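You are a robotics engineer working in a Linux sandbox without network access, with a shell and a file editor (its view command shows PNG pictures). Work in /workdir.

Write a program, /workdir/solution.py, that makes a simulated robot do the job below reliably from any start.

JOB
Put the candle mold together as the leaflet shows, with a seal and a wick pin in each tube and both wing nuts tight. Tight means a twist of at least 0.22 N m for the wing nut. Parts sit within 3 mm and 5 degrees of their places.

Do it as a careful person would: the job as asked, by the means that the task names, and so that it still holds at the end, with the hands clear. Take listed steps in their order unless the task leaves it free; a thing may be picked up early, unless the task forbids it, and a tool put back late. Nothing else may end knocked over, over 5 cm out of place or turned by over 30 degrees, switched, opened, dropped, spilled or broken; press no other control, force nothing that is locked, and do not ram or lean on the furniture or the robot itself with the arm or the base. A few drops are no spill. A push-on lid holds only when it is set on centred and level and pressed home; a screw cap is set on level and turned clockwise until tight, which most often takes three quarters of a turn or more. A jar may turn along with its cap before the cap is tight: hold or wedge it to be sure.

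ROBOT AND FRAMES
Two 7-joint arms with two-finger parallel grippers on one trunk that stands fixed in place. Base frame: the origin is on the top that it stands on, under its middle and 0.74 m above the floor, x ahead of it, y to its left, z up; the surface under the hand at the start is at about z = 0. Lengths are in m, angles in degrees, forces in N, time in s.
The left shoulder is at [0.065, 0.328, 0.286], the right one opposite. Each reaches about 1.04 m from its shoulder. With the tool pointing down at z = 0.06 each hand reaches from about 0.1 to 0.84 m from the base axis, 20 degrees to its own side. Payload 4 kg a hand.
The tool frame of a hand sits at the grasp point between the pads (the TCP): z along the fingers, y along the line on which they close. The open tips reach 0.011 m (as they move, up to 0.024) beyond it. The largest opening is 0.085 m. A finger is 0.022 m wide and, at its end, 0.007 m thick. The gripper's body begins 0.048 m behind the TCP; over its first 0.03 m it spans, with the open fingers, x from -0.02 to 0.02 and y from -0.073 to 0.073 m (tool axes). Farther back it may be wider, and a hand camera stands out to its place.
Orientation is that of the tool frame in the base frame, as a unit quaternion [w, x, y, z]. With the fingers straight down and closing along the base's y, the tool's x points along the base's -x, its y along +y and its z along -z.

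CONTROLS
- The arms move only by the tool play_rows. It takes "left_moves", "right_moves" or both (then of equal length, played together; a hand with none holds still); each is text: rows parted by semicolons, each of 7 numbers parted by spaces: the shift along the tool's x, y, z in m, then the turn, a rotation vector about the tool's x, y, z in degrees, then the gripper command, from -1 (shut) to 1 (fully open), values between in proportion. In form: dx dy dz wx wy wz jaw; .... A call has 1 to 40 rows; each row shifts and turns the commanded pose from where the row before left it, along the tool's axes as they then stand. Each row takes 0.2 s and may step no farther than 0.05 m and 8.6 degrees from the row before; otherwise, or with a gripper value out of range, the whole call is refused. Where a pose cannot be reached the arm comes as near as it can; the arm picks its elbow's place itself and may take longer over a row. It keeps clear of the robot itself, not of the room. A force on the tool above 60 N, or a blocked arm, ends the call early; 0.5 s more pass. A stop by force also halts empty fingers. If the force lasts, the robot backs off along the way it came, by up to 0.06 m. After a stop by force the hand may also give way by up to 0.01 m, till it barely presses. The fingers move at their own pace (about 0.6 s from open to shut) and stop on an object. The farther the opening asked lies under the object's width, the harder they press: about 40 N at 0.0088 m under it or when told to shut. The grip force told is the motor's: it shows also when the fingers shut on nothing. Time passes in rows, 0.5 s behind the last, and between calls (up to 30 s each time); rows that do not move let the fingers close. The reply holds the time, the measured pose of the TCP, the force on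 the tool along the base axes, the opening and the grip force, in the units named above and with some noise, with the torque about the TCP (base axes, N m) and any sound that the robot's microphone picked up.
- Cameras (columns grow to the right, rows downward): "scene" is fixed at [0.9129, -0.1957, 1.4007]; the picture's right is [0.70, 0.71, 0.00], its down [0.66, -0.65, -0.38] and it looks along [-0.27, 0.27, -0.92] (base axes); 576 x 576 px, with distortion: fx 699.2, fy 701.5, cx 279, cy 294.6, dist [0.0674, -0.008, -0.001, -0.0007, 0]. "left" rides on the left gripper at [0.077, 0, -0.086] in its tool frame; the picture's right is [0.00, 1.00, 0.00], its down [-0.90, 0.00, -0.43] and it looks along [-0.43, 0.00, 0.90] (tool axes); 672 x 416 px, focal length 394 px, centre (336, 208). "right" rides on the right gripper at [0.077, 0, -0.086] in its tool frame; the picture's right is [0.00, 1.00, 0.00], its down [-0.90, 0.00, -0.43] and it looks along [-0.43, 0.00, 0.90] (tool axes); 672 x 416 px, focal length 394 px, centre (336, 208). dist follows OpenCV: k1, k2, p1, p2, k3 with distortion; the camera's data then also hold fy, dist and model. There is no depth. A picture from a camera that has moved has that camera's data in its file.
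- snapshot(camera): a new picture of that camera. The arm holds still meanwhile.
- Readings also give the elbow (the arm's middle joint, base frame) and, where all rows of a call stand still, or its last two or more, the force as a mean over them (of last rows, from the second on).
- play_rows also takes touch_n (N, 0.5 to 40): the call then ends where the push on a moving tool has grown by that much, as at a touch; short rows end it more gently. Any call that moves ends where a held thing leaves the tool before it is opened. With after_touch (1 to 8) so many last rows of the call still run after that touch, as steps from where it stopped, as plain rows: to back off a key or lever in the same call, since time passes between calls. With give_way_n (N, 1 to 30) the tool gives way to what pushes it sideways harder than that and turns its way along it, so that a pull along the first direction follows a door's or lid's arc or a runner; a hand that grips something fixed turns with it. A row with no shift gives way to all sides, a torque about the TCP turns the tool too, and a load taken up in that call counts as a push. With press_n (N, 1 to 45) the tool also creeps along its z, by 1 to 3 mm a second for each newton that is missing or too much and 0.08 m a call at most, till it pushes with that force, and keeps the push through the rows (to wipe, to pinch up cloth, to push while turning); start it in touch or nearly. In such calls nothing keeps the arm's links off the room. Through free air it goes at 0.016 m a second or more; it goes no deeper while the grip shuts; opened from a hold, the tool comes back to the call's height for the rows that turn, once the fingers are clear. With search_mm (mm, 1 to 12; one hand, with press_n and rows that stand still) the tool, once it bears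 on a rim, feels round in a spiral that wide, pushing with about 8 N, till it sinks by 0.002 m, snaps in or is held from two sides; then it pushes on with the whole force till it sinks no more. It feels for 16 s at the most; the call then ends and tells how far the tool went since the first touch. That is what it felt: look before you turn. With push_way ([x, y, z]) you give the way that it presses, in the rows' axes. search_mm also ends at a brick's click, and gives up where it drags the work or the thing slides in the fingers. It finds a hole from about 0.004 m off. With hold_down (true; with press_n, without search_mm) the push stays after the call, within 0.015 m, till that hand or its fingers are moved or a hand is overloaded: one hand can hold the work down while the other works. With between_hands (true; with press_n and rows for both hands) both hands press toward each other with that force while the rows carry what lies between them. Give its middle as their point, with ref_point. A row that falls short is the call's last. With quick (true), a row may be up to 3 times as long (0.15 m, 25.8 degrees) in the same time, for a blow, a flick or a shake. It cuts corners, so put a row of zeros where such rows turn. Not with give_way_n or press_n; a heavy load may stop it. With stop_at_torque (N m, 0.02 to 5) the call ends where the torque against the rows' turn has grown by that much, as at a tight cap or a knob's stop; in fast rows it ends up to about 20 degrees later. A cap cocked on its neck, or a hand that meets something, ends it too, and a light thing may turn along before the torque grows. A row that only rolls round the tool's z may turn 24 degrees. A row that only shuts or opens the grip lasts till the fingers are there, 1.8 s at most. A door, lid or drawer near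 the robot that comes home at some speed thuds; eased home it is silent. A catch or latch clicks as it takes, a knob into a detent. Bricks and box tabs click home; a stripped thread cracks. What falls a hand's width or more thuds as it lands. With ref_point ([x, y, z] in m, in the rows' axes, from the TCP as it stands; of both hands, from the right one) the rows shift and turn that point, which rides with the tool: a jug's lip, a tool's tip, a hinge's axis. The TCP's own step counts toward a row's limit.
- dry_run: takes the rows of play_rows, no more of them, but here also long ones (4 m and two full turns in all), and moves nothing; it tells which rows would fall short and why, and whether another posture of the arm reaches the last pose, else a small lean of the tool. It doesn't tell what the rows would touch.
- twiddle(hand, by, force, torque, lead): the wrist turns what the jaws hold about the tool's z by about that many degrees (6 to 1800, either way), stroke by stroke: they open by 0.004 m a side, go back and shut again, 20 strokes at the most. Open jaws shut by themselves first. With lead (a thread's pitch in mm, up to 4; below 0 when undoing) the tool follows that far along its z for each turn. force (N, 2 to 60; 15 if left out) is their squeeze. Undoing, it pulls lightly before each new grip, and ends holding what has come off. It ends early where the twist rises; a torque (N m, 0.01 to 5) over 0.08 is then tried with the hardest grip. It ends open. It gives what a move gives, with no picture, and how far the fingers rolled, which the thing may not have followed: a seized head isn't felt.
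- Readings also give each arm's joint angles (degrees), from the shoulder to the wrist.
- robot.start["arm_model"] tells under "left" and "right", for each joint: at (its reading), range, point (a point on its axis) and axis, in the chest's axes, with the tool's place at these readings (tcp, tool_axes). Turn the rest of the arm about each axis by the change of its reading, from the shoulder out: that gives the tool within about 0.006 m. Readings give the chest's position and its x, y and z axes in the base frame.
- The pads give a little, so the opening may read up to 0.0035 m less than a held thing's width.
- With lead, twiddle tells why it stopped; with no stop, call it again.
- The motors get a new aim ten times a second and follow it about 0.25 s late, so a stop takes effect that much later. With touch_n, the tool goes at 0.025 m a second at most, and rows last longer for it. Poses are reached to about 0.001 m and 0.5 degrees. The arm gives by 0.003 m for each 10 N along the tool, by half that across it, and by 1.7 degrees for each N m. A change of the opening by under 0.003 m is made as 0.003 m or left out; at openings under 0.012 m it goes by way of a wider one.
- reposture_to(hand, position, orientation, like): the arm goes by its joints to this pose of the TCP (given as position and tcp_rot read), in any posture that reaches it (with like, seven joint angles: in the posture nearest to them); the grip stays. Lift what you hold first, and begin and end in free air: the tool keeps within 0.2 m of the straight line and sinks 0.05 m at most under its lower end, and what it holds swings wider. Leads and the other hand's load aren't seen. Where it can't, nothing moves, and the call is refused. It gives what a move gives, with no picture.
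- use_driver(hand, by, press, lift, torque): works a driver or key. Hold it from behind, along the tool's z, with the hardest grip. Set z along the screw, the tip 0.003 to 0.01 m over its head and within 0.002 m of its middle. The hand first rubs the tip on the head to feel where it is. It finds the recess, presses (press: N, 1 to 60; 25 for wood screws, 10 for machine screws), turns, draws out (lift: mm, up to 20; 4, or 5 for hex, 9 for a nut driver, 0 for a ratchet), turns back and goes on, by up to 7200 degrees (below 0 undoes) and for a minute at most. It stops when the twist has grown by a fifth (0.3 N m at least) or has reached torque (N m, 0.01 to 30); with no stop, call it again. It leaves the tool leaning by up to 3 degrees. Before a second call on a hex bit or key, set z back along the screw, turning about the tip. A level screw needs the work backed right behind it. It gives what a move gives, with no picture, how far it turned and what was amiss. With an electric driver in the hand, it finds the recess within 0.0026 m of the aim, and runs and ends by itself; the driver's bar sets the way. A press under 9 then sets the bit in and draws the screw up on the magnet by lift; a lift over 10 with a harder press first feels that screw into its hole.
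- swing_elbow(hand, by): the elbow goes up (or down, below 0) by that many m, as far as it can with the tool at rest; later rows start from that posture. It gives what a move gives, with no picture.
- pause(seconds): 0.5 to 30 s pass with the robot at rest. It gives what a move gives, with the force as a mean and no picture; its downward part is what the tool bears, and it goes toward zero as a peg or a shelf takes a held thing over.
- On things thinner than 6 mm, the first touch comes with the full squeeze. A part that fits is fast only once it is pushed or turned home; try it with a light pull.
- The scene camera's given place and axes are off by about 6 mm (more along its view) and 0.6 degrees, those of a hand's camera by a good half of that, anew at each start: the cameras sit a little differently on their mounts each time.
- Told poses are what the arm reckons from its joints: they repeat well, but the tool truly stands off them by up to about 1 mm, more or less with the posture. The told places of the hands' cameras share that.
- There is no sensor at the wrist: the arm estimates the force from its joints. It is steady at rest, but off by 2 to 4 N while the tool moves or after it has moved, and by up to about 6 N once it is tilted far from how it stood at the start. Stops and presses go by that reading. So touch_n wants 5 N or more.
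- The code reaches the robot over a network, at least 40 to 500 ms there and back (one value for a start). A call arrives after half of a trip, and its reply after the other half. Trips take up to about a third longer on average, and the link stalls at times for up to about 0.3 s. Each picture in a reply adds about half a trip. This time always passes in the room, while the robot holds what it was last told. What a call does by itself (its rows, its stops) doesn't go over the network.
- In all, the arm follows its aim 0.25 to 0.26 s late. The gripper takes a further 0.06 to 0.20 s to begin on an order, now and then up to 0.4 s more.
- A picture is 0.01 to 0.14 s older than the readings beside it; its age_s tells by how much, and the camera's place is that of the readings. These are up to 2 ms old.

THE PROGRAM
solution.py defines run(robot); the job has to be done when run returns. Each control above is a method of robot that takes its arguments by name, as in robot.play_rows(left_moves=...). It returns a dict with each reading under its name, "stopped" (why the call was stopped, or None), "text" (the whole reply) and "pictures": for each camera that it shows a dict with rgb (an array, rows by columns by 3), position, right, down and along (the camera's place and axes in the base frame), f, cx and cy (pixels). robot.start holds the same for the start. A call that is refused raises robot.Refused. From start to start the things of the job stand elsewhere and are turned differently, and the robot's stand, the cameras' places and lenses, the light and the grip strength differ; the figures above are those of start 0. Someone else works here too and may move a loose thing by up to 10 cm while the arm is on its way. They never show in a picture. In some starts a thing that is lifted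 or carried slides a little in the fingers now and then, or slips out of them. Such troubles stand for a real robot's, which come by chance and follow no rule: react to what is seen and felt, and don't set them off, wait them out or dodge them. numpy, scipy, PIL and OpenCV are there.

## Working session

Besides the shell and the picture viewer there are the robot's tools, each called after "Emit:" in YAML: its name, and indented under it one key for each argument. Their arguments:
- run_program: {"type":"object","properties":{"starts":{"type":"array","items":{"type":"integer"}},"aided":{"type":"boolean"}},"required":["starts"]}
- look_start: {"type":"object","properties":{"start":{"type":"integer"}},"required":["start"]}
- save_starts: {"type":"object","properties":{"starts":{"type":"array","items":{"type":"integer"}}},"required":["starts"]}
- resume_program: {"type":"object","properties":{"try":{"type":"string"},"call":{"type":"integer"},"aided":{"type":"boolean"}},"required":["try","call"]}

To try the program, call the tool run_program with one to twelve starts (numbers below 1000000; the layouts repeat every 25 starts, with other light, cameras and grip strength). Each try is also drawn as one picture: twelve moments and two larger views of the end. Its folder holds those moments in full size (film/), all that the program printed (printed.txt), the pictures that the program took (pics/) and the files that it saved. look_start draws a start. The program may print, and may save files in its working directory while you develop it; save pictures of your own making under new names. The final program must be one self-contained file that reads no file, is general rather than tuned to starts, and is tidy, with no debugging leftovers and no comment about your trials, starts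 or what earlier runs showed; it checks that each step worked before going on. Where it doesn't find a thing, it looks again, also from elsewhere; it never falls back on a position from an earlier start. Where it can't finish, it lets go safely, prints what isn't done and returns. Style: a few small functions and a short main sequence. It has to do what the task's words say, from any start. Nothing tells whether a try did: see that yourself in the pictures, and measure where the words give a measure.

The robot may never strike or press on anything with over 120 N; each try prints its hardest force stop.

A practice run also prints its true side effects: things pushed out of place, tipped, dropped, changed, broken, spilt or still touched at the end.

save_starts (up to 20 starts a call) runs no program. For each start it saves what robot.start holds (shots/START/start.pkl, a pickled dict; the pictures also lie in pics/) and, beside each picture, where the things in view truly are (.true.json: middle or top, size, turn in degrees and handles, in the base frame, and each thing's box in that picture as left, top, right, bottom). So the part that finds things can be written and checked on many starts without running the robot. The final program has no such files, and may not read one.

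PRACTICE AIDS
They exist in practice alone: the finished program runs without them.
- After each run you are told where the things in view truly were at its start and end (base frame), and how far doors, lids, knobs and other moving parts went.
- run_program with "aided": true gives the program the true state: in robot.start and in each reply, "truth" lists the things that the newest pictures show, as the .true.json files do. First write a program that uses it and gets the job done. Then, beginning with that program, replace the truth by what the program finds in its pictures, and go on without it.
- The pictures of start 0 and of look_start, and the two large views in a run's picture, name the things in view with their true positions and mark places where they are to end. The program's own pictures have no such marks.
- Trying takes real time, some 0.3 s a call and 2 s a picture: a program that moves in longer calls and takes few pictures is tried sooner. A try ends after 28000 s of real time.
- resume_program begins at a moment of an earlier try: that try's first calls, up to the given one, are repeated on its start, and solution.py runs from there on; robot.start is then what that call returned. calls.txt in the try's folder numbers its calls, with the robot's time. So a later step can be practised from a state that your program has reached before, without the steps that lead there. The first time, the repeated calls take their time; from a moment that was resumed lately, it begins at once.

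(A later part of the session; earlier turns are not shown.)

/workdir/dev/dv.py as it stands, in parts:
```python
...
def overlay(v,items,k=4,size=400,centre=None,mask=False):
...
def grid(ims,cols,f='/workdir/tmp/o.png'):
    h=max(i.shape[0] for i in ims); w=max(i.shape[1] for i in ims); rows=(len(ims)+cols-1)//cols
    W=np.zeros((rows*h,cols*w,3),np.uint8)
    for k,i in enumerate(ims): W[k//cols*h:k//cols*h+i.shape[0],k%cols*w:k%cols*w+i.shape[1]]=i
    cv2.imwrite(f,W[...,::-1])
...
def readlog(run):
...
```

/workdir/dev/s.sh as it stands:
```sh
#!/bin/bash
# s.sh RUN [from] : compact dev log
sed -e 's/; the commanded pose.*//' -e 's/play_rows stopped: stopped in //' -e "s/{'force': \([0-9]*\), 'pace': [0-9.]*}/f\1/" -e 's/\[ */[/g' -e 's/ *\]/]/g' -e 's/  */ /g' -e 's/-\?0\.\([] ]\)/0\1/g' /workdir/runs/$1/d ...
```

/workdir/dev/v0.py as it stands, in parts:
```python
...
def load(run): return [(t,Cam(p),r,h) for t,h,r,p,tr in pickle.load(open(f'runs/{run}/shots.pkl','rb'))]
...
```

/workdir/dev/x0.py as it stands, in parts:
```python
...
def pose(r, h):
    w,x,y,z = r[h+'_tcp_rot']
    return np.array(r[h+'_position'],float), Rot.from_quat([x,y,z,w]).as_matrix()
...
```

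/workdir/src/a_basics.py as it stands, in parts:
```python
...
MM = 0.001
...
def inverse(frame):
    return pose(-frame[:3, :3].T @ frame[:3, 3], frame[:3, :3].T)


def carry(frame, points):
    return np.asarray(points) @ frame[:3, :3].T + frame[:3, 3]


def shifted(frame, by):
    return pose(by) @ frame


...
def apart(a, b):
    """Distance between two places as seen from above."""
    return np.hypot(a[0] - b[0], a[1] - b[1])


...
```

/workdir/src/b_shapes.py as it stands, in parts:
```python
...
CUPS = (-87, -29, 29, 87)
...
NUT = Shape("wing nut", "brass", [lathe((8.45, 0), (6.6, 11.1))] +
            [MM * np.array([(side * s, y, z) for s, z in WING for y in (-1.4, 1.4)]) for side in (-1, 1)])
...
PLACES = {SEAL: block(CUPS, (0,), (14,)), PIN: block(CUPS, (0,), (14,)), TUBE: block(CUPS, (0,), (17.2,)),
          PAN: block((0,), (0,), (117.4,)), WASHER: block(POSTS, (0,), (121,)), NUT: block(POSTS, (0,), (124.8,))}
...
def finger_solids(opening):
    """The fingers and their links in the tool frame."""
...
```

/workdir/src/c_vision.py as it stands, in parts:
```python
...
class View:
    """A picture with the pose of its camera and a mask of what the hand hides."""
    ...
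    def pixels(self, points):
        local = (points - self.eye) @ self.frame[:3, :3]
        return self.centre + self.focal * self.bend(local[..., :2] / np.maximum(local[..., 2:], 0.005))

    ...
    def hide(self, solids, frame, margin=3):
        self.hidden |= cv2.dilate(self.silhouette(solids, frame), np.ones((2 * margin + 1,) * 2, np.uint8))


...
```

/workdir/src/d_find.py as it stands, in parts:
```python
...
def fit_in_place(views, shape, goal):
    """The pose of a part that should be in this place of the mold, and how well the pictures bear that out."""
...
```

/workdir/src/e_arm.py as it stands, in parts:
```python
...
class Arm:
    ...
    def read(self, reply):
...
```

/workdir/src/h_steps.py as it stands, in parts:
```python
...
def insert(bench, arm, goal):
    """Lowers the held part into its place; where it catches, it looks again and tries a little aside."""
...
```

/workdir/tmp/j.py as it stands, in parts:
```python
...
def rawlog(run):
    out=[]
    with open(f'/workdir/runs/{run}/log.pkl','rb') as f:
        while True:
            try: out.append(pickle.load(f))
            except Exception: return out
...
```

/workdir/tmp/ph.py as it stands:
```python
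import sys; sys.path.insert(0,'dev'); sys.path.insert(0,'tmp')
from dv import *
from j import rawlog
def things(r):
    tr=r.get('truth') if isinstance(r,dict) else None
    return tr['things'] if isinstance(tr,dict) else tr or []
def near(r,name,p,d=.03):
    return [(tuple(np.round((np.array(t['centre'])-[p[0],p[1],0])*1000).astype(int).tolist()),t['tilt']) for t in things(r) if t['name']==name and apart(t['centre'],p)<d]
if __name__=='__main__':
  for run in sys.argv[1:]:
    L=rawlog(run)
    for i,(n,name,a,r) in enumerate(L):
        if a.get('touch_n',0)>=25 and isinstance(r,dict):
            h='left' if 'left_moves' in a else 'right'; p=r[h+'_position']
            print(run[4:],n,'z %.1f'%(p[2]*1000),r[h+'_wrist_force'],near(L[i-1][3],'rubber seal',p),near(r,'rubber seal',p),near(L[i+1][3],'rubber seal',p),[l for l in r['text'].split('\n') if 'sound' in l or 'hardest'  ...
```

Emit:
resume_program:
  try: "024_start23"
  call: 151
  aided: true

```text
start 23: the program ran to its end; ended at 401 s after 34 calls; force stops 0; side effects: none; picture: runs/025_start23/film.png
truly, at the start (base frame, m): mold tube middle [0.346, -0.198, 0.059], turned -26.0 degrees; rubber seal middle [0.234, -0.036, 0.018], turned -88.0 degrees; wick pin middle [0.361, -0.071, 0.077], turned 38.0 degrees; mold tube middle [0.15, -0.068, 0.059], turned 140.0 degrees; rubber seal middle [0.143, -0.188, 0.009], turned -133.0 degrees; wick pin middle [0.299, -0.124, 0.077], turned 38.0 degrees; mold tube middle [0.669, 0.38, 0.059], turned 127.0 degrees; rubber seal middle [0.806, 0.04, 0.009], turned -116.0 degrees; wick pin middle [0.698, 0.196, 0.077], turned 38.0 degrees; mold tube middle [0.63, 0.337, 0.059], turned -51.0 degrees; rubber seal middle [0.778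, 0.398, 0.016], turned 3.0 degrees; wick pin middle [0.759, 0.245, 0.077], turned 38.0 degrees; pouring pan middle [0.594, -0.023, 0.022], turned -149.0 degrees; fiber washer middle [0.833, 0.257, 0.021], turned 38.0 degrees; wing nut middle [0.249, -0.247, 0.008], turned -134.0 degrees; wing nut middle [0.917, 0.226, 0.007], turned -80.0 degrees
truly, at the end (base frame, m): mold tube middle [0.346, -0.198, 0.059], turned -26.0 degrees; rubber seal middle [0.473, 0.086, 0.032], turned -60.0 degrees; wick pin middle [0.362, -0.072, 0.077], turned 38.0 degrees; mold tube middle [0.15, -0.068, 0.059], turned 140.0 degrees; rubber seal middle [0.427, 0.05, 0.032], turned -61.0 degrees; wick pin middle [0.299, -0.124, 0.077], turned 38.0 degrees; mold tube middle [0.669, 0.38, 0.059], turned 127.0 degrees; rubber seal middle [0.518, 0.122, 0.032], turned -70.0 degrees; wick pin middle [0.698, 0.196, 0.077], turned 38.0 degrees; mold tube middle [0.63, 0.337, 0.059], turned -51.0 degrees; rubber seal middle [0.563, 0.158, 0.032], turned 22.0 degrees; wick pin middle [0.759, 0.245, 0.077], turned 38.0 degrees; pouring pan middle [0.594, -0.023, 0.021], turned -149.0 degrees; fiber washer middle [0.833, 0.257, 0.021], turned 38.0 degrees; wing nut middle [0.249, -0.247, 0.008], turned -134.0 degrees; wing nut middle [0.917, 0.226, 0.007], turned -80.0 degrees
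Not finished: UNTIL. Still to be fitted: 0 x seal, 4 x wick pin, 4 x tube, 1 x pan, 2 x washer, 2 x wing nut.
```

```bash
cd /workdir; bash dev/s.sh 025_start23; bash dev/s.sh 024_start13 | sed -n 1,400p | grep -n "seal\|f6\|check_load\|TROUBLE" | sed -n 1,70p
```

```text
#151 306s ===== 5 new seal
#156 319s feel {'pace': 0.002} above 11.8 xy [0.5 -0.3] F [-0.5 -0.1 1.6] touch
#157 327s rub 3.0 z 66.6>62.9 xy [-0.6 0.1] F [-2. 0.4 12.4] None
#160 329s fit_in_place seal n1 0.81 d [0.7 0.3 1.3] err [0 0.2 0.9] tilt 0.3/0
#160 329s ===== 6 new seal
#164 341s feel {'pace': 0.002} above 10.9 xy [0.5 -0.3] F [-1.1 -0.8 2.1] touch
#165 349s rub 3.0 z 65.7>62.9 xy [1.2 -0.5] F [-0.3 2.1 12.5] None
#168 351s fit_in_place seal n1 0.84 d [0.7 0.2 0.5] err [0.1 0.1 0.1] tilt 0.1/0
#168 351s ===== 7 new seal
#172 363s feel {'pace': 0.002} above 11.1 xy [-0.4 0.2] F [-1.3 -0.8 2.1] touch
#173 371s rub 3.0 z 65.9>62.3 xy [0.9 -0.6] F [-2.8 1.3 13.3] None
#176 374s fit_in_place seal n1 0.82 d [0.5 0.1 0.3] err [-0.6 0 -0.1] tilt 0.0/0
#176 374s ===== 8 new seal
#180 386s feel {'pace': 0.002} above 11.2 xy [-0.2 0.1] F [-1.4 -0.8 2.4] touch
#181 394s rub 3.0 z 66.0>62.7 xy [0.6 0.3] F [-2.3 -0.6 12.1] None
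#184 396s fit_in_place seal n1 0.80 d [0.7 0.8 1.1] err [0.4 0.6 0.7] tilt 0.2/0
#185 401s END cpu 1
#185 401s ===== end
4:#59 104s recognise 19 views: seal 4 wick pin 4 tube 4 pan 1 washer 2 wing nut 2
5:#59 104s ===== 1 new seal
6:#59 104s choose s0/d3.8 seal direct l e6.6 (3.7/16 3.4/16) a7 lean 8>7 roll -4>55 at [0.247 -0.162 0.018]
10:#72 139s check_load [0.98, 0.98] w 33.1 grip d [-0.1 0.2 0.8] r [0 0 0] err [-0.6 0.3 -0.5] tilt 0.2/0
11:#74 144s check_load [0.95, 0.95] w 33.1 grip d [0.1 0 -0.1] r [0 0 0] err [-0.5 -0.4 -0.6] tilt 0.1/0
13:#76 148s feel f6 above 4.5 xy [0.7 -0.6] F [0.5 -0.3 1.2] touch
14:#79 151s fit_in_place seal n1 0.73 d [2.2 -0.3 4.] err [1. 0.5 0.7] tilt 0.2/0
15:#83 157s fit_in_place seal n2 0.48 d [-0.4 1.1 0.9] err [-1.6 1.9 -2.3] tilt 0.1/0
16:#83 157s ===== 2 new seal
17:#83 157s choose s0/d3.8 seal direct l e7.3 (3.8/16 3.6/16) a0 lean 0>0 roll 6>48 at [0.179 -0.109 0.018]
21:#97 185s check_load [0.89, 0.89] w 33.6 grip d [-0.4 -0.1 0.6] r [0 -0.1 0] err [-0.9 0 0.4] tilt 0.4/0
22:#99 191s check_load [0.89, 0.89] w 33.6 grip d [0.1 0.1 -0.2] r [0.1 0 0] err [-0.7 -0.3 -0.1] tilt 0.3/0
24:#103 198s feel f6 above 1.6 xy [0.4 0] F [-1.1 -0.6 0] touch
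25:#106 200s fit_in_place seal n1 0.81 d [1.1 -0.8 0.3] err [-0.4 -0.2 0] tilt 0.1/0
26:#106 200s ===== 3 new seal
27:#106 200s choose s0/d3.8 seal direct l e6.7 (3.7/16 3.5/16) a7 lean 8>7 roll -0>41 at [0.686 0.05 0.009]
31:#119 224s check_load [0.87, 0.89] w 33.6 grip d [-0.4 0.5 0.5] r [0.1 0.1 0] err [-0.6 -0.1 -0.3] tilt 0.2/0
32:#121 230s check_load [0.94, 0.93] w 33.6 grip d [0 0 0] r [0 0.1 0] err [-0.9 0 -0.1] tilt 0.3/0
34:#125 236s feel f6 above 4.8 xy [-0.1 -0.5] F [0.1 0.3 1.9] touch
35:#128 238s fit_in_place seal n1 0.80 d [0.2 -1.1 2.5] err [-0.8 0.2 -0.8] tilt 0.2/0
36:#128 238s ===== 4 new seal
37:#128 238s choose s0/d3.8 seal direct l e5.1 (3.4/16 3.2/16) a22 lean 23>22 roll 4>50 at [0.842 0.376 0.018]
40:#138 260s feel f6 above -0.6 xy [0.3 0.4] F [1.6 0.3 0.4] 
42:#144 269s check_load [0.75, 0.77] w 37.5 grip d [-0.8 1.2 1.1] r [-0.1 0.1 0] err [-0.7 0 -1.6] tilt 0.1/2
43:#146 275s check_load [0.7, 0.74] w 37.5 grip d [0.2 0.3 -0.2] r [0.2 0 0.1] err [-0.6 -0.2 -1.4] tilt 0.2/2
45:#148 278s feel f6 above 9.7 xy [-0.1 0.1] F [0.3 0.2 1.4] touch
46:#151 280s check_load [0.74, 0.76] w 37.5 grip d [0 0 0] r [0.1 0 0] err [-0.3 0.1 -0.4] tilt 0.2/1
48:#154 285s feel f6 above 9.6 xy [-0.1 -0.1] F [0.1 -0.1 0.9] touch
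49:#157 287s check_load [0.76, 0.75] w 37.5 grip d [-0.1 0.1 0.1] r [0.1 0 0.1] err [-1.1 0.1 -1.5] tilt 0.4/1
51:#161 292s feel f6 above 8.7 xy [0 -0.5] F [1.2 0.7 1.] touch
52:#164 295s check_load [0.72, 0.74] w 37.5 grip d [0.1 -0.1 -0.1] r [0 0 0] err [-0.6 0 -0.8] tilt 0.2/1
54:#168 300s feel f6 above 10.3 xy [-0.3 0.1] F [1.6 -0.4 1.2] touch
55:#171 302s check_load [0.73, 0.72] w 37.3 grip d [-0.1 0.1 0.1] r [0.1 0 0] err [-0.7 -0.2 -0.9] tilt 0.3/1
57:#174 307s feel f6 above 9.5 xy [0.1 0] F [0.6 -0.8 0.6] touch
58:#177 309s check_load [0.71, 0.72] w 37.3 grip d [-0.1 -0.1 0.1] r [0 0 0] err [-0.5 -0.1 -1.5] tilt 0.2/1
60:#180 314s feel f6 above 9.4 xy [0.1 -0.8] F [-0.2 -1. 2.] touch
61:#183 316s check_load [0.71, 0.72] w 37.3 grip d [0 0 0] r [0 0 0] err [-0.6 -0.6 -1.4] tilt 0.1/1
63:#187 321s feel f6 above 8.2 xy [-0.6 -0.8] F [-0.6 -1.6 2.5] touch
64:#190 324s check_load [0.7, 0.69] w 37.3 grip d [0 0 0] r [0 0 0] err [-1.2 -0.3 -1.5] tilt 0.3/1
66:#194 329s feel f6 above 10.8 xy [0.3 -1.3] F [0.7 -0.3 0.6] touch
67:#195 330s insert TROUBLE the seal does not go into its place
68:#195 330s install TROUBLE the seal does not go into its place
69:#201 346s feel f6 above 0.5 xy [0.5 0.2] F [0.7 -0.8 0.8] 
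72:#212 359s fit_in_place seal n2 0.18 d [0.6 -0.2 0.2] err [35.2 46.9 -3.1] tilt 0.0/0
73:#241 399s recognise 14 views: seal 1 wick pin 4 tube 4 pan 1 washer 2 wing nut 2
76:#251 435s feel f6 above 0.4 xy [0 0.1] F [0.5 -0.7 0.3] 
78:#257 444s check_load [0.77, 0.79] w 37.5 grip d [-0.4 0.5 1.] r [0 0.1 0] err [-0.2 -0.3 -0.9] tilt 0.2/0
79:#259 450s check_load [0.76, 0.77] w 37.5 grip d [0 0 0.1] r [0.1 0 0.1] err [-0.1 -0.5 -1.1] tilt 0.4/0
81:#263 455s feel f6 above 9.2 xy [0.5 -0.1] F [0.4 0.1 1.] touch
82:#266 458s check_load [0.46, 0.68] w 36.1 grip d [0.2 1.1 3.5] r [-0.1 -1. 0] err [-0.5 0.4 -1.5] tilt 0.8/8
84:#270 464s feel f6 above 6.0 xy [0 -0.9] F [0 0.2 1.4] touch
85:#273 466s check_load [0.65, 0.65] w 35.7 grip d [-0.2 0.2 0.2] r [-0.1 0 0] err [-0.3 0.2 -0.9] tilt 0.1/7
87:#277 472s feel f6 above 4.8 xy [0.3 -1.] F [0 -0.4 1.1] touch
88:#280 474s fit_in_place seal n1 0.59 d [1.8 0.6 3.] err [-1.5 0.7 -1.2] tilt 0.2/6
89:#280 474s ===== 5 new seal
91:#288 492s fit_in_place seal n1 0.85 d [1.3 -1.1 0.4] err [0.3 0.2 0.2] tilt 0.0/0
92:#288 492s ===== 6 new seal
94:#295 507s fit_in_place seal n1 0.84 d [1.5 -0.7 0.1] err [-0.1 -0.1 -0.1] tilt 0.1/0
95:#295 507s ===== 7 new seal
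97:#302 523s fit_in_place seal n1 0.81 d [1.6 -0.4 0.9] err [0.4 0.4 0.7] tilt 0.2/0
98:#302 523s ===== 8 new seal
106:#333 576s fit_in_place seal n1 0.79 d [2. -0.4 2.1] err [-0.3 0.6 0.8] tilt 0.5/2
109:#367 623s recognise 14 views: seal 0 wick pin 4 tube 4 pan 1 washer 2 wing nut 2
114:#380 657s check_load [0.97, 0.96] w 12.9 grip d [0.2 -0.5 -0.3] r [0 0 0] err [-0.4 0.5 0.5] tilt 0.3/1
115:#382 663s check_load [0.93, 0.94] w 12.9 grip d [0 0 0] r [0 0 0] err [0.1 1.3 0] tilt 0.2/0
117:#386 670s feel f6 above 2.5 xy [0.4 0] F [-2.1 -0.9 3.7] 
123:#402 690s check_load [0.95, 0.95] w 12.9 grip d [-0.3 0.2 -0.4] r [0 0 0] err [-0.2 0.9 0.5] tilt 0.3/0
124:#404 696s check_load [0.98, 0.99] w 12.9 grip d [-0.2 0 0.2] r [0 0 0] err [0 0.9 0] tilt 0.3/0
126:#408 703s feel f6 above 2.1 xy [0.6 -0.6] F [0 -0.3 2.3] 
133:#424 723s check_load [0.97, 0.96] w 12.9 grip d [0 0.2 -0.3] r [0 0 0] err [-0.3 0.5 0.4] tilt 0.3/0
```

```bash
cd /workdir; ls shots | tr '\n' ' '; ls runs | tr '\n' ' '; cat tmp/p.py; cat dev/dv.py | head -50; cat tmp/j.py
```

```text
0 1 10 11 13 14 15 16 17 18 19 2 21 22 23 24 3 4 5 6 7 8 9 004_start0 005_start0 006_start0 007_start0 008_start0 009_start0 010_start0 011_start0 012_start0 013_start0 014_start0 015_start0 016_start25 016_start31 017_start0 017_start10 017_start13 017_start15 017_start16 017_start2 017_start23 017_start4 017_start5 017_start6 017_start7 017_start9 018_start0 018_start13 019_start0 019_start13 020_start0 021_start0 021_start13 021_start15 021_start16 021_start5 021_start9 022_start0 023_start0 023_start13 023_start16 023_start2 023_start7 023_start9 024_start13 024_start2 024_start23 024_start4 024_start5 024_start7 025_start23 import sys,time; sys.path.insert(0,'dev')
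from dv import *
import types
from multiprocessing import Pool
def world(run):
    st,B,L,parts=pickle.load(open('tmp/world_%s.pkl'%run,'rb'))
    from PIL import Image
    b=sol.Bench(types.SimpleNamespace(start=st)); b.base=B; b.leaflet=L
    b.arms.sort(key=lambda arm: apart(arm.shoulder,b.base[:3,3]))
    b.parts=[sol.Part({s.name:s for s in KIT}[n],f) for n,f in parts]; return b
def show(p):
    T=p.start.frame@p.grip; U=p.end.frame@p.grip
    c=carry(inverse(p.grip)@p.hold.axis,Z*p.hold.height*MM)
    return 's%.0f/d%.1f '%(c[0]/MM,(tip_reach(p.hold.width*MM)-c[2])/MM)+'%s e%.1f (%.1f/%.0f %.1f/%.0f) a%.0f lean %.0f>%.0f'%(p.arm.side[0],p.ease,p.start.ease,p.start.gap/MM-p.hold.width,p.end.ease,p.end.gap/MM-p.hold.width,angle_between(p.grip[:3,2],-Z),angle_between(T[:3,2],-Z),angle_between(U[:3,2],-Z))
def one(run):
    b=world(run); out=run; t=time.time()
    for shape,places in PLACES.items():
        out+='\n  %-8s'%shape.name
        for place in places:
            for k in range(4):
                try: p,direct=sol.choose(b,b.having(shape,False),b.base@pose(place))
                except Trouble as e: out+=' | NONE(%d)'%len(b.having(shape,False)); break
                out+=' | '+('' if direct else 'DOWN%d%s '%(angle_between(p.end.frame[:3,2],Z),'R'*p.hold.rough))+(show(p) if p.ease<5 else p.arm.side[0])
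                p.part.frame=p.end.frame if direct else at_rest(shape,p.end.frame,b.floor(shape)); p.part.placed=direct
                if direct: break
    return out+'\n %.0fs'%(time.time()-t)
if __name__=='__main__':
  with Pool(2) as p:
    for t in p.map(one,sys.argv[1:] or SURVEYS): print(t)
import sys,pickle,json,os,glob
sys.path.insert(0,'/workdir/dev')
def load_src(*names):
    g={'__name__':'sol'}
    import types; m=types.ModuleType('sol'); sys.modules['sol']=m
    for f in sorted(glob.glob('/workdir/src/*.py')):
        if not names or os.path.basename(f)[0] in names: exec(compile(open(f).read(),f,'exec'),m.__dict__)
    return m
sol=load_src(*os.environ.get('SRC','').split()); globals().update({k:v for k,v in sol.__dict__.items() if not k.startswith('__')})
np.set_printoptions(precision=4,suppress=True,linewidth=160)
def toolpose(r,h):
    w,x,y,z=r[h+'_tcp_rot']; return pose(r[h+'_position'],Rotation.from_quat([x,y,z,w]).as_matrix())
def shots(run,corr=None):
    out=[]
    for t,h,r,p,tr in pickle.load(open(f'/workdir/runs/{run}/shots.pkl','rb')):
        v=View(p,correction=np.eye(4) if not corr else corr[h]); v.tag=t; v.h=h; v.r=r; v.truth=tr; v.tool=toolpose(r,h)
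        v.hide(finger_solids(r[h+'_gripper_width']),v.tool); out.append(v)
    return out
def overlay(v,items,k=4,size=400,centre=None,mask=False):
    if centre is None: centre=v.pixels(carry(items[0][1],items[0][0].solids[0].mean(0)))
    if np.isscalar(size): size=(size,size)
    o=np.array(size)/2-np.array(centre)*k
    rgb=v.rgb.clip(0,255).astype(np.uint8).copy()
    if mask: rgb[v.hidden>0,2]=160
    im=cv2.warpAffine(rgb,np.float32([[k,0,o[0]],[0,k,o[1]]]),tuple(size),flags=cv2.INTER_CUBIC)
    for sh,F in items:
        P,n,outer=contour(v,sh,F)
        for u in v.pixels(carry(F,P))*k+o:
            cv2.circle(im,(int(u[0]*16),int(u[1]*16)),12 if k>1.5 else 6,(0,255,255),-1,cv2.LINE_AA,4)
    return im
def grid(ims,cols,f='/workdir/tmp/o.png'):
    h=max(i.shape[0] for i in ims); w=max(i.shape[1] for i in ims); rows=(len(ims)+cols-1)//cols
    W=np.zeros((rows*h,cols*w,3),np.uint8)
    for k,i in enumerate(ims): W[k//cols*h:k//cols*h+i.shape[0],k%cols*w:k%cols*w+i.shape[1]]=i
    cv2.imwrite(f,W[...,::-1])
def label(im,t): cv2.putText(im,t,(3,14),0,.45,(255,255,0),1,cv2.LINE_AA); return im
def rect(v,F,a,b,ra,rb,k=10,g=2,lab=2):
    s=np.arange(ra[0],ra[1],1/k); t=np.arange(rb[0],rb[1],1/k)
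    P=carry(F,MM*(s[None,:,None]*a+t[:,None,None]*b))
    im=cv2.remap(v.rgb.clip(0,255).astype(np.uint8),v.pixels(P).astype(np.float32),None,cv2.INTER_CUBIC); ov=im.copy()
    for q in range(-400,400,g):
        x=int(round((q-ra[0])*k)); y=int(round((q-rb[0])*k))
        cv2.line(ov,(x,0),(x,9999),(0,255,255),1); cv2.line(ov,(0,y),(9999,y),(0,255,255),1)
    im=cv2.addWeighted(im,.75,ov,.25,0)
    for q in range(-400,400,g*lab):
        x=int(round((q-ra[0])*k)); y=int(round((q-rb[0])*k))
        cv2.putText(im,str(q),(x+1,12),0,.4,(255,0,255),1); cv2.putText(im,str(q),(1,y-1),0,.4,(255,0,255),1)
    return im
def desc(F): return 'p %s tilt %.1f toward %.0f yaw %.1f'%(np.round(F[:3,3]*1000,1),angle_between(F[:3,2],Z),heading(F[:3,2]),heading(F[:3,0]))
def readlog(run):
import sys; sys.path.insert(0,'dev')
from dv import *
def rawlog(run):
    out=[]
    with open(f'/workdir/runs/{run}/log.pkl','rb') as f:
        while True:
            try: out.append(pickle.load(f))
            except Exception: return out
if __name__=='__main__':
    h=sys.argv[4] if len(sys.argv)>4 else 'left'
    for n,name,args,r in rawlog(sys.argv[1]):
        if int(sys.argv[2])<=n<=int(sys.argv[3]) and isinstance(r,dict) and 'left_position' in r: print(n,name[:5],r['time_s'],r[h+'_position'],r[h+'_joint angles'],'e',r[h+'_elbow'],'F',r[h+'_wrist_force'],'w',r[h+'_gripper_width'])
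```

View /workdir/runs/024_start7/film.png

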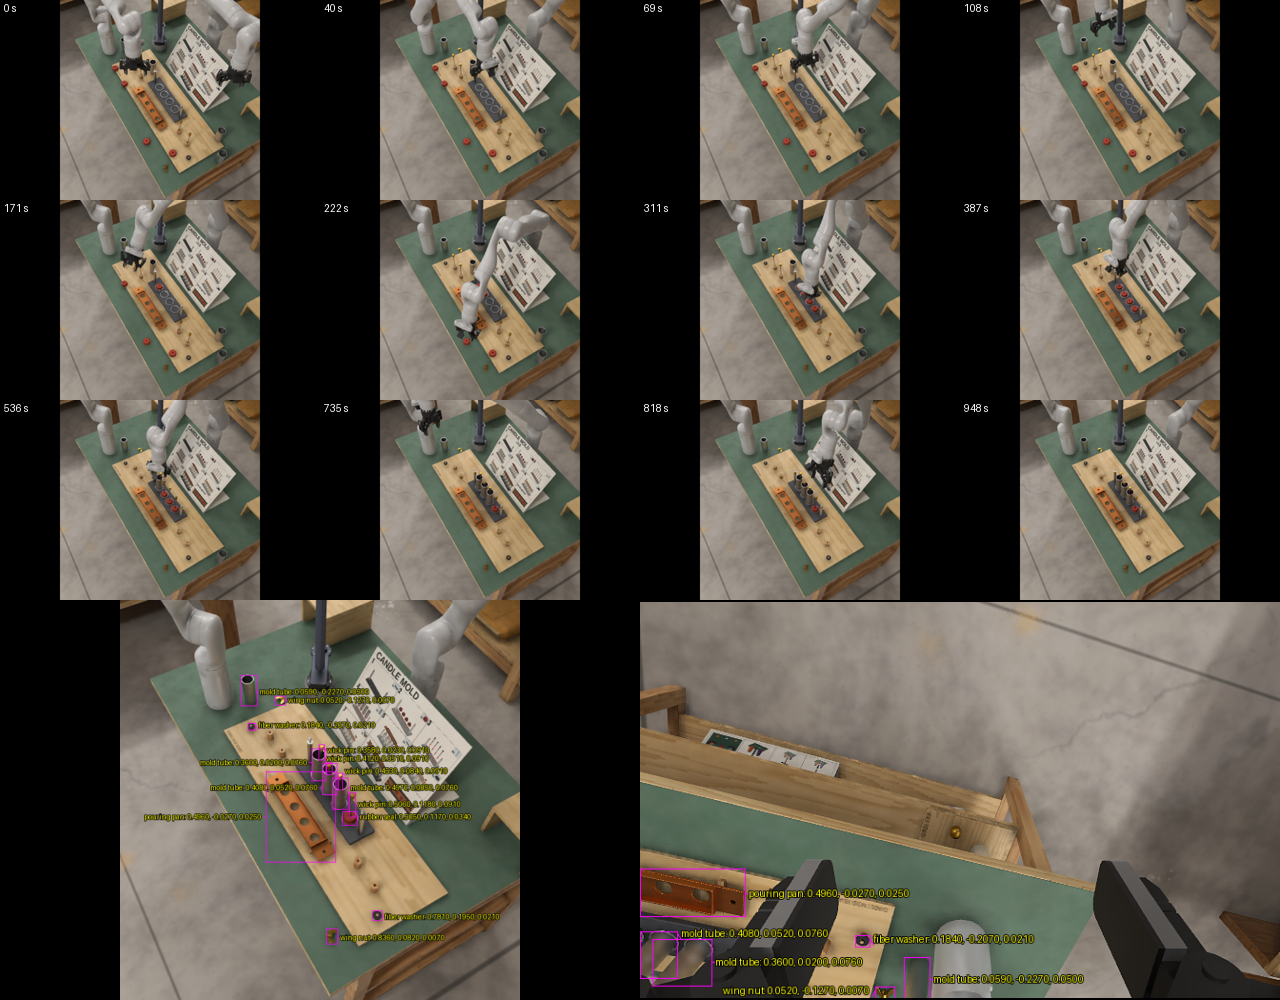

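```bash
cd /workdir; cat > tmp/nb.py <<'E'
import json,glob,numpy as np
for s in sorted(map(int,[p.split('/')[-1] for p in glob.glob('shots/*')])):
    T={}
    for f in glob.glob(f'shots/{s}/pics/*.true.json'):
        j=json.load(open(f)); 
        for t in (j['things'] if isinstance(j,dict) else j):
            if 'centre' in t: T[(t['name'],tuple(t['centre']))]=t
    out=[]
    for (n,c),t in T.items():
        d=[np.hypot(c[0]-x,c[1]-y) for x,y in((.065,-.328),(-.01,0),(.065,.328))]
        if min(d)<.2: out.append('%s%s R%.0f M%.0f'%(n.split()[-1],np.round(c[:2],2),d[0]*100,d[1]*100)+('L' if t.get('tilt',0)>45 else ''))
    print(s,len(T),'; '.join(out))
E
python tmp/nb.py; python - <<'E'
import sys; sys.path.insert(0,'/workdir/tmp'); sys.path.insert(0,'/workdir/dev')
from j import *
L=rawlog('024_start2')
for n,name,a,r in L:
    if isinstance(r,dict) and 'other arm' in r.get('text',''):
        print(n,r['left_position'],r['left_tcp_rot'],r['left_elbow'],r['right_elbow'],r['right_position'],[l for l in r['text'].split('\n') if 'other arm' in l][0][:260]); 
        if n>400: break
print(L[0][3]['arm_model']['right'])
E
```

```text
0 16 
1 16 tube[ 0.14 -0.22] R13 M27
2 16 tube[ 0.13 -0.07] R27 M16; tube[ 0.2  -0.32] R14 M39; nut[ 0.12 -0.19] R15 M23L
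3 16 
4 16 nut[ 0.18 -0.19] R18 M27L
5 16 tube[ 0.11 -0.17] R16 M21L
6 16 tube[ 0.16 -0.08] R27 M19; nut[ 0.13 -0.14] R20 M19L
7 16 seal[ 0.22 -0.27] R17 M36; tube[ 0.06 -0.23] R10 M24; washer[ 0.18 -0.21] R17 M28
8 16 tube[ 0.13 -0.12] R22 M19; seal[ 0.06 -0.24] R9 M25; washer[ 0.19 -0.23] R16 M30; nut[ 0.15 -0.03] R31 M17L
9 16 
10 16 
11 16 
13 16 
14 16 seal[ 0.14 -0.11] R23 M19
15 16 seal[ 0.06 -0.16] R17 M17; tube[ 0.17 -0.08] R27 M20; seal[ 0.11 -0.22] R12 M25; washer[ 0.21 -0.22] R18 M31
16 16 
17 16 tube[ 0.12 -0.17] R16 M21
18 16 
19 16 seal[ 0.14 -0.17] R18 M23
21 16 tube[ 0.2  -0.26] R16 M33L; seal[ 0.17 -0.07] R27 M19
22 16 nut[ 0.17 -0.16] R20 M24L
23 16 tube[ 0.15 -0.07] R27 M17; seal[ 0.14 -0.19] R16 M24
24 16 tube[ 0.05 -0.24] R9 M25; seal[ 0.07 -0.09] R24 M12; washer[ 0.19 -0.22] R16 M30; nut[ 0.13 -0.23] R12 M27L
496 [0.2097, -0.3093, 0.3405] [0.065, 0.83, -0.552, 0.054] [0.131, 0.0421, 0.5842] [0.209, -0.377, 0.6759] [0.404, -0.6195, 0.4189] left hand out of reach, approached as far as the arm can: row 11 (row 11: the arm would meet the other arm; short by 0.006 m and 4.0 degrees)
{'at': [-5.5, 20.8, -40.77, 95.49, 14.37, 69.03, 141.4], 'range': [[-175.0, 175.0], [-126.0, 126.0], [-175.0, 175.0], [2.0, 145.0], [-175.0, 175.0], [-117.0, 117.0], [-175.0, 175.0]], 'point': [[0.06, -0.33, -0.1283], [0.0595, -0.3354, 0.0], [0.1332, -0.3489, 0.1967], [0.2042, -0.3508, 0.3948], [0.3529, -0.2242, 0.3219], [0.4301, -0.1623, 0.284], [0.4301, -0.1621, 0.1166]], 'axis': [[0.0, 0.0, 1.0], [0.0959, 0.9954, 0.0], [-0.3535, 0.034, -0.9348], [-0.5351, 0.8123, 0.2319], [-0.7299, -0.5828, 0.3572], [-0.6239, 0.7815, 0.0001], [-0.0006, -0.0005, 1.0]], 'slides': [False, False, False, False, False, False, False], 'tcp': [0.4302, -0.162, -0.0255], 'tool_axes': [[-1.0, 0.0, -0.0006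], [0.0, 1.0, 0.0005], [0.0006, 0.0005, -1.0]]}
```

```bash
cd /workdir; cat > tmp/pl.py <<'E'
import sys; sys.path.insert(0,'dev'); sys.path.insert(0,'tmp')
from ph import *
for run in sys.argv[1:]:
    L=rawlog(run); st=pickle.load(open(sorted(glob.glob(f'runs/{run}/state_*.pkl'))[0],'rb')); B=st['base']
    print(run)
    for c in CUPS:
        p=carry(B,[c*MM,0,0]); out=[]; last=None; seal=None
        for n,name,a,r in L:
            for t in things(r):
                if t['name']=='rubber seal' and apart(t['centre'],p)<.005: seal=(round(t['centre'][2]*1000),t['tilt'])
                if t['name']=='wick pin' and apart(t['centre'],p)<.012 and t['centre'][2]<.097 and t['tilt']!=last and 'time_s' in r:
                    last=t['tilt']; out.append('%d:%d'%(r['time_s'],last))
        print('  ',seal,' '.join(out))
E
python tmp/pl.py 024_start4 024_start5 024_start13 024_start7; grep -h "=====" runs/024_start4/dev.txt | awk '{printf "%s:%s ",$2,$4}'; grep -h -c "arm was\|blocked" runs/024_start*/dev.txt; grep -h "feel {} " runs/024_start{4,5,13,7}/dev.txt | grep touch | cut -c1-110
```

```text
024_start4
   (32, 0) 469:0 470:4 891:1 1181:2 1265:3 1313:4 1515:3 1522:4 1893:2
   (32, 0) 505:0 507:4 907:1 932:2 1168:3 1178:4 1909:0
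   (32, 0) 541:1 542:4 876:2 1168:4 1879:2
   (32, 0) 576:1 577:4 852:2 854:3 860:1 862:2 1168:3 1181:4 1515:3 1522:4 1866:1
024_start5
   (32, 0) 414:0 416:3 450:4 486:6 559:3 560:2 562:1 565:4 567:2 569:3 664:4 945:2 1198:3 1209:4 2030:1
   (32, 0) 450:1 452:4 923:1 966:2 1209:4 2007:1
   (32, 0) 485:1 486:4 908:1 909:2 1019:3 1209:4 1994:1
   (32, 0) 526:1 527:4 893:2 1066:3 1209:4 1968:1
024_start13
   (32, 0) 670:0 779:1 811:0 970:1 1220:2 1325:3 1363:4 2001:3 2009:1
   (32, 0) 703:1 704:2 779:3 855:4 953:2 1007:3 1154:4 1970:2 1982:3
   (32, 0) 736:0 737:4 1007:2 1080:3 1220:4 2024:1
   (32, 0) 777:0 778:3 932:4 969:2 970:3 976:1 1117:2 1220:3 1238:4 1982:1
024_start7
   (32, 0) 386:0 388:4
   (32, 0) 419:1 420:4
   (32, 0) 455:0 456:4
   (34, 2) 490:0 491:1 573:2
169s:1 236s:2 277s:3 318s:4 366s:5 385s:6 401s:7 419s:8 435s:9 472s:10 509s:11 544s:12 579s:13 626s:14 676s:15 720s:16 840s:17 862s:18 878s:19 892s:20 908s:21 949s:22 1000s:23 1043s:24 1379s:25 1718s:26 1746s:27 1775s:28 1812s:29 1853s:30 1868s:31 1881s:32 1895s:33 1927s:end 0
0
0
0
0
0
```

```bash
cd /workdir; bash dev/s.sh 024_start4 | awk '/===== 26/,/===== 30/' | grep -v "stroke\|choose" | cut -c1-150; bash dev/s.sh 024_start13 | awk '/===== 26/,/===== 30/' | grep -v "choose" | cut -c1-150; cat tmp/v.py; sed -n 50,80p dev/dv.py
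```

```text
#838 1718s ===== 26 new wing nut
#842 1724s fit_in_place wing nut n2 0.61 d [-0.1 0.4 2.] err [-224.8 -161.4 1.] tilt 0.0/0
#847 1733s grasp width 4.0 tool err d [-0.1 -0.3 0] r [0 0 -0.3]
 #848 row 15 (left hand): the torque grew by the amount asked
 #849 row 3 (left hand): the torque grew by the amount asked
#849 1738s screw_tight None p [374.9 1.2 171.6] tilt 179.8>80 yaw -109.1 w 4.0 F [1.1 1. 3.1] T [-0.25, 0.15, -0.14]
#855 1746s fit_in_place wing nut n2 0.61 d [0 0.7 0.9] err [-223.8 -161. -0.1] tilt 0.0/0
#855 1746s ===== 27 new wing nut
#859 1753s fit_in_place wing nut n2 0.67 d [0.6 -0.5 2.6] err [0.1 0.1 1.6] tilt 0.0/0
#864 1762s grasp width 4.0 tool err d [0.3 0.1 -0.1] r [-0.3 0.2 -0.3]
 #865 row 15 (left hand): the torque grew by the amount asked
 #866 row 3 (left hand): the torque grew by the amount asked
#866 1767s screw_tight None p [598.4 161.9 172.1] tilt 179.8>6 yaw -77.7 w 4.0 F [2.4 0.4 3.1] T [-0.04, 0.33, -0.13]
#872 1775s fit_in_place wing nut n2 0.61 d [0.5 0 2.8] err [0 0.6 1.9] tilt 0.0/0
#872 1775s ===== 28 new wing nut
#876 1782s fit_in_place wing nut n2 0.54 d [-0.1 0.2 2.3] err [-223.8 -161.5 1.4] tilt 0.0/0
#881 1789s grasp width 4.0 tool err d [0.6 0.1 -0.2] r [0.1 -0.3 -0.3]
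 #889 row 2 (left hand): the torque grew by the amount asked
 #890 row 3 (left hand): the torque grew by the amount asked
#890 1803s screw_tight None p [374.6 0.6 171.6] tilt 179.7>-120 yaw 66.7 w 4.0 F [0 0.9 3.2] T [-0.2, 0.06, 0.28]
#896 1812s fit_in_place wing nut n2 0.52 d [-0.2 0.3 2.5] err [-224. -161.4 1.5] tilt 0.0/0
#896 1812s ===== 29 new wing nut
#900 1819s fit_in_place wing nut n2 0.65 d [0.5 0 2.4] err [0 0.6 1.5] tilt 0.0/0
#905 1828s grasp width 4.0 tool err d [0.3 0.1 0.2] r [-0.2 -0.1 0.4]
 #913 row 2 (left hand): the torque grew by the amount asked
 #914 row 3 (left hand): the torque grew by the amount asked
#914 1844s screw_tight None p [598.3 162.7 172.1] tilt 180.0>0 yaw 97.7 w 4.0 F [1.8 1.3 3.3] T [0.16, 0.47, -0.35]
#920 1853s fit_in_place wing nut n2 0.60 d [0.4 -0.3 2.8] err [-0.1 0.2 1.8] tilt 0.0/0
#920 1853s ===== 30 new wick pin
#950 1747s ===== 26 new wing nut
#954 1752s fit_in_place wing nut n2 0.62 d [0.5 -0.2 3.1] err [169.5 217.2 2.8] tilt 0.0/0
#959 1761s grasp width 3.9 tool err d [-0.2 -0.1 -0.2] r [-0.5 -0.1 -0.2]
 #960 row 15 (left hand): the torque grew by the amount asked
#960 1765s stroke 112 p [555.6 273.4 173.3] tilt 179.7>-8 yaw -69.0 w 5.5 F [0 -0.2 -1.] T [0.06, 0.08, 0.39]
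#967 1778s stroke TROUBLE the fingers lost the wing nut
#967 1778s screw_tight TROUBLE the fingers lost the wing nut
#967 1778s tighten TROUBLE the fingers lost the wing nut
#973 1784s back_off 
#977 1790s fit_in_place wing nut n2 0.63 d [0.3 0 2.1] err [169.3 217.3 1.7] tilt 0.0/0
#982 1796s grasp width 3.9 tool err d [0.3 0.7 0] r [0.1 0.3 0.2]
 #990 row 2 (left hand): the torque grew by the amount asked
#990 1810s stroke 2 p [555.8 274.1 172.1] tilt 179.7>97 yaw 103.8 w 4.4 F [0 -1.1 0.1] T [0.16, 0.12, 0.4]
 #991 row 9 (left hand): the torque grew by the amount asked
#991 1813s screw_tight None p [555.9 273.7 172.2] tilt 179.4>93 yaw 80.6 w 13.6 F [-0.2 -0.5 -0.1] T [0.05, 0.05, 0.56]
#997 1821s fit_in_place wing nut n2 0.63 d [0.5 0 2.3] err [169.5 217.3 1.9] tilt 0.0/0
#997 1821s ===== 27 new wing nut
#1002 1833s fit_in_place wing nut n2 0.55 d [0.3 0.5 2.2] err [-0.2 0.1 1.8] tilt 0.0/0
#1007 1841s grasp width 3.9 tool err d [-0.6 0 -0.2] r [0 0.3 0.2]
 #1008 row 15 (left hand): the torque grew by the amount asked
#1008 1844s stroke 106 p [385.6 56.4 172.3] tilt 179.7>-22 yaw -97.2 w 4.4 F [-0.6 -1.8 0.7] T [0.52, 0.13, 0.32]
 #1009 row 11 (left hand): the torque grew by the amount asked
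#1009 1848s screw_tight None p [385.7 56.6 172.4] tilt 179.6>-29 yaw -125.7 w 12.4 F [-0.4 -1.5 0.8] T [0.02, 0.11, 0.42]
#1016 1861s fit_in_place wing nut n2 0.66 d [0.4 0.6 1.8] err [-0.1 0.2 1.5] tilt 0.0/0
#1016 1861s ===== 28 new wing nut
#1020 1867s fit_in_place wing nut n2 0.65 d [0.5 0.1 2.2] err [169.5 217.4 1.8] tilt 0.0/0
#1025 1873s grasp width 3.9 tool err d [0.3 0.1 0.2] r [0 0 0]
 #1033 row 2 (left hand): the torque grew by the amount asked
#1033 1886s stroke 2 p [555.5 274.6 172.8] tilt 179.7>168 yaw 102.1 w 4.8 F [-0.5 -1.5 -0.5] T [0.19, -0.04, 0.24]
 #1034 row 5 (left hand): the torque grew by the amount asked
#1034 1888s screw_tight None p [555.8 274.7 172.7] tilt 179.9>136 yaw 92.1 w 8.5 F [-0.8 -1.4 0.1] T [0.07, 0.15, 0.18]
#1040 1897s fit_in_place wing nut n2 0.65 d [0.4 0.1 1.9] err [169.3 217.5 1.6] tilt 0.0/0
#1040 1897s ===== 29 new wing nut
#1045 1908s fit_in_place wing nut n2 0.66 d [0.5 0.6 1.5] err [-0.1 0.1 1.1] tilt 0.0/0
#1051 1920s grasp width 3.9 tool err d [-0.1 0.2 -0.4] r [-0.2 0 0.2]
 #1059 row 2 (left hand): the torque grew by the amount asked
#1059 1934s stroke 3 p [385.9 56.8 171.5] tilt 179.9>126 yaw 72.8 w 4.8 F [-0.5 -1.9 0.4] T [0.38, -0.05, 0.35]
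 #1060 row 10 (left hand): the torque grew by the amount asked
#1060 1937s screw_tight None p [386. 57. 171.6] tilt 179.8>114 yaw 47.0 w 14.5 F [-0.2 -1. 0.3] T [0.22, 0.18, 0.36]
#1068 1952s fit_in_place wing nut n2 0.63 d [0.2 0.7 1.7] err [-0.3 0.3 1.3] tilt 0.0/0
#1068 1952s ===== 30 new wick pin
import sys; sys.path.insert(0,'dev')
from dv import *
log=readlog(sys.argv[1]); ims=[]
crop=os.environ.get('CROP')
for n,name,args,r in log:
    if name=='snapshot' and str(n) in sys.argv[2:]:
        im=r['pictures'][args['camera']]['rgb'].copy()
        if crop: im=cv2.resize(im[150:400,186:486],None,fx=1.5,fy=1.5,interpolation=cv2.INTER_CUBIC)
        ims.append(label(im,str(n)))
grid(ims,3 if crop else 2)
def readlog(run):
    from PIL import Image
    d=glob.glob(f'/workdir/runs/{run}')[0]; out=[]
    with open(d+'/log.pkl','rb') as f:
        while True:
            try: out.append(pickle.load(f))
            except Exception: break
    files=sorted(glob.glob(d+'/pics/*.png'),key=lambda f:int(os.path.basename(f).split('_')[0])); k=0
    first=[f for f in files if os.path.basename(f).startswith('000_')]; rest=[f for f in files if f not in first]
    if out[0][0]: k=len(out[0][3]['pictures'])
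    for n,name,args,r in out:
        if not isinstance(r,dict): continue
        for cam,p in r['pictures'].items():
            if name=='start':
                f=d+f'/pics/000_{cam}.png'
                if not os.path.exists(f): continue
            else:
                while k<len(rest) and not rest[k].endswith(cam+'.png'): k+=1
                if k>=len(rest): continue
                f=rest[k]; k+=1
            p['rgb']=np.array(Image.open(f).convert('RGB')); p['file']=f
    return out
def alltruth(log):
    T=[]
    for n,name,args,r in log:
        tr=r.get('truth') if isinstance(r,dict) else None
        for t in (tr['things'] if isinstance(tr,dict) else tr or []):
            if not any(u['name']==t['name'] and np.linalg.norm(np.subtract(u['centre'],t['centre']))<.004 for u in T): T.append(t)
    return T
SURVEYS=['017_start%d'%s for s in (0,2,4,5,6,7,9,10,13,15,16,23)]
def survey(run):
```

```bash
cd /workdir; cat >> dev/dv.py <<'E'
def runviews(run,calls=None):
    log=readlog(run); st=pickle.load(open(sorted(glob.glob(f'/workdir/runs/{run}/state_*.pkl'))[0],'rb')); A={a['side']:a for a in st['arms']}; V={}; last=None; truth=None
    for n,name,args,r in log:
        if not isinstance(r,dict): continue
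        if 'left_gripper_width' in r: last=r
        if name=='snapshot' and args['camera']!='scene' and (calls is None or n in calls):
            h=args['camera']; v=View(r['pictures'][h],A[h]['tint'],A[h]['correction']); v.tool=v.told@inverse(A[h]['mount']); v.hide(finger_solids(last[h+'_gripper_width']),v.tool)
            tr=r.get('truth'); v.things=tr['things'] if isinstance(tr,dict) else tr or []; V[n]=v
    return st,V
E
cat > tmp/n.py <<'E'
import sys; sys.path.insert(0,'dev')
from dv import *
ims=[]
for run,ends,k in (('024_start4',(842,896),0),('024_start13',(954,1040),0)):
    st,V=runviews(run,[n-d for n in ends for d in range(5)])
    for n in ends:
        vs=[V[m] for m in sorted(V) if n-5<m<=n][-2:]
        goal=st['base']@pose(PLACES[NUT][k]); F,s=fit_in_place(vs,NUT,goal); print(s,(F-goal)[:3,3]*1000)
        G=shifted(F,Z*(goal[2,3]+.0003-F[2,3]))
        ims+=[overlay(v,[(NUT,G)],k=4.5,size=300,centre=v.pixels(carry(G,Z*.011))) for v in vs]
grid(ims,4)
E
python tmp/n.py
```

```text
0.6092921550383646 [-0.0953  0.3698  1.974 ]
0.5196981084500921 [-0.2265  0.3396  2.5071]
0.0 [0. 0. 0.]
0.0 [0. 0. 0.]
```

View /workdir/tmp/o.png

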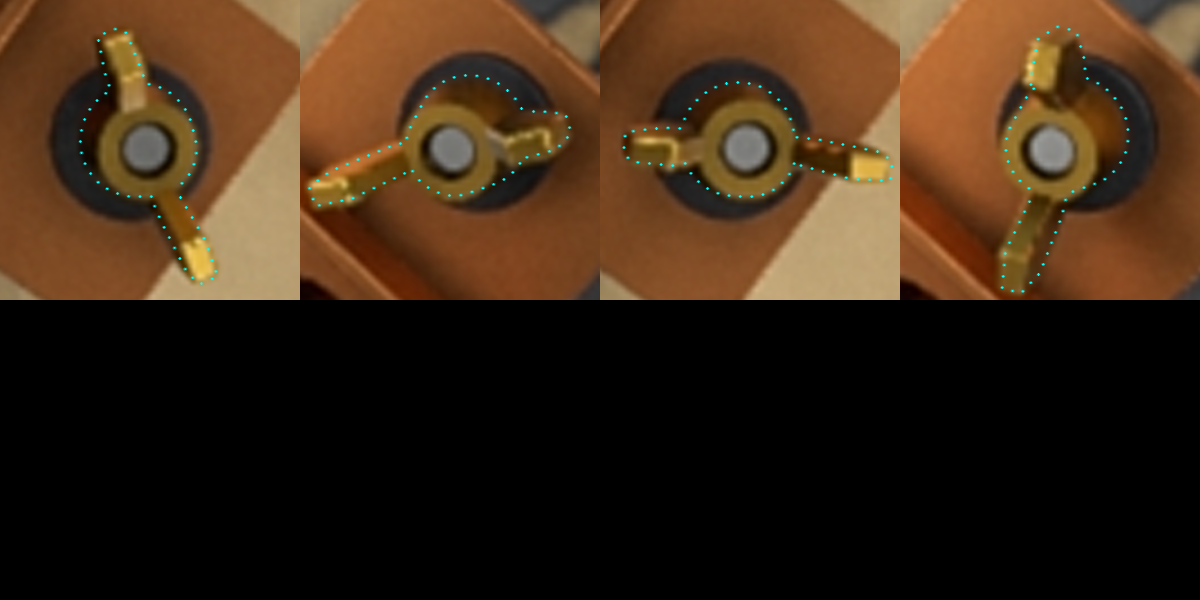

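```bash
cd /workdir; ls runs/024_start13/pics | wc -l; ls runs/024_start4/pics | wc -l; cat > tmp/n.py <<'E'
import sys,re; sys.path.insert(0,'dev')
from dv import *
for run in ('024_start4','024_start5'):
    rows=[(int(m[0]),int(m[1])) for m in re.findall(r'#(\d+) \S+ +fit_in_place wing nut n(\d)',open(f'runs/{run}/dev.txt').read())]
    st,V=runviews(run,[n-d for n,_ in rows for d in range(6)])
    for n,c in rows:
        vs=[V[m] for m in sorted(V) if n-6<m<=n][-c:]; out=''
        for circ in ([],[(0,0,11.1,6.6,1,-1),(0,0,11.1,4.2,1,1)]):
            NUT.circles=circ
            goal,(F,s)=max(((g,fit_in_place(vs,NUT,g)) for g in (st['base']@pose(p) for p in PLACES[NUT])),key=lambda t:t[1][1])
            out+='  %.2f %s'%(s,np.round((F-goal)[:3,3]*1000,1))
        print(n,c,out)
E
python tmp/n.py 2>&1 | tail -24
```

```text
474
418
683 1   0.44 [0.1 0.1 1.1]  0.63 [0.7 0.1 1.3]
687 2   0.67 [ 0.3 -0.1  2.2]  0.72 [0.4 0.  1.3]
838 1   0.57 [ 0.4 -0.3  1.6]  0.66 [ 0.6 -0.1  1.4]
842 2   0.61 [-0.1  0.4  2. ]  0.66 [-0.1  0.5  1.3]
855 2   0.61 [ 0.2 -0.3  0.5]  0.76 [-0.   0.7  0.7]
859 2   0.67 [ 0.6 -0.5  2.6]  0.74 [ 0.6 -0.4  1.7]
872 2   0.61 [0.5 0.  2.8]  0.74 [ 0.5 -0.1  1. ]
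876 2   0.54 [-0.1  0.2  2.3]  0.70 [0.  0.4 0.8]
896 2   0.52 [-0.2  0.3  2.5]  0.69 [-0.   0.6  0.7]
900 2   0.65 [0.5 0.  2.4]  0.76 [ 0.6 -0.1  1.3]
920 2   0.60 [ 0.4 -0.3  2.8]  0.70 [ 0.5 -0.4  1.4]
723 1   0.48 [0.4 0.3 2.6]  0.64 [1.  0.4 2.9]
873 1   0.48 [0.1 0.2 2. ]  0.60 [0.8 0.8 3.5]
877 2   0.64 [0.5 0.5 2.3]  0.73 [0.8 0.6 2.4]
891 2   0.58 [ 0.4 -0.1  4.6]  0.67 [0.4 0.3 1.2]
902 2   0.58 [0.7 0.  1.5]  0.69 [0.7 0.1 0.8]
924 2   0.58 [0.4 0.2 1.5]  0.68 [0.4 0.2 1.2]
928 2   0.54 [-0.3  0.5  2.3]  0.70 [-0.4  0.4  1.5]
941 2   0.67 [-0.3  0.4  1.3]  0.77 [-0.2  0.3  0.7]
945 2   0.58 [-0.3  0.1 -0.9]  0.69 [0.3 0.4 0.9]
967 2   0.67 [-0.1  0.4  1.5]  0.78 [-0.1  0.4  0.8]
971 2   0.59 [-0.2  0.1  1.4]  0.75 [-0.2  0.1  0.6]
991 2   0.52 [-0.3 -0.   3. ]  0.67 [-0.2  0.   1.6]
```

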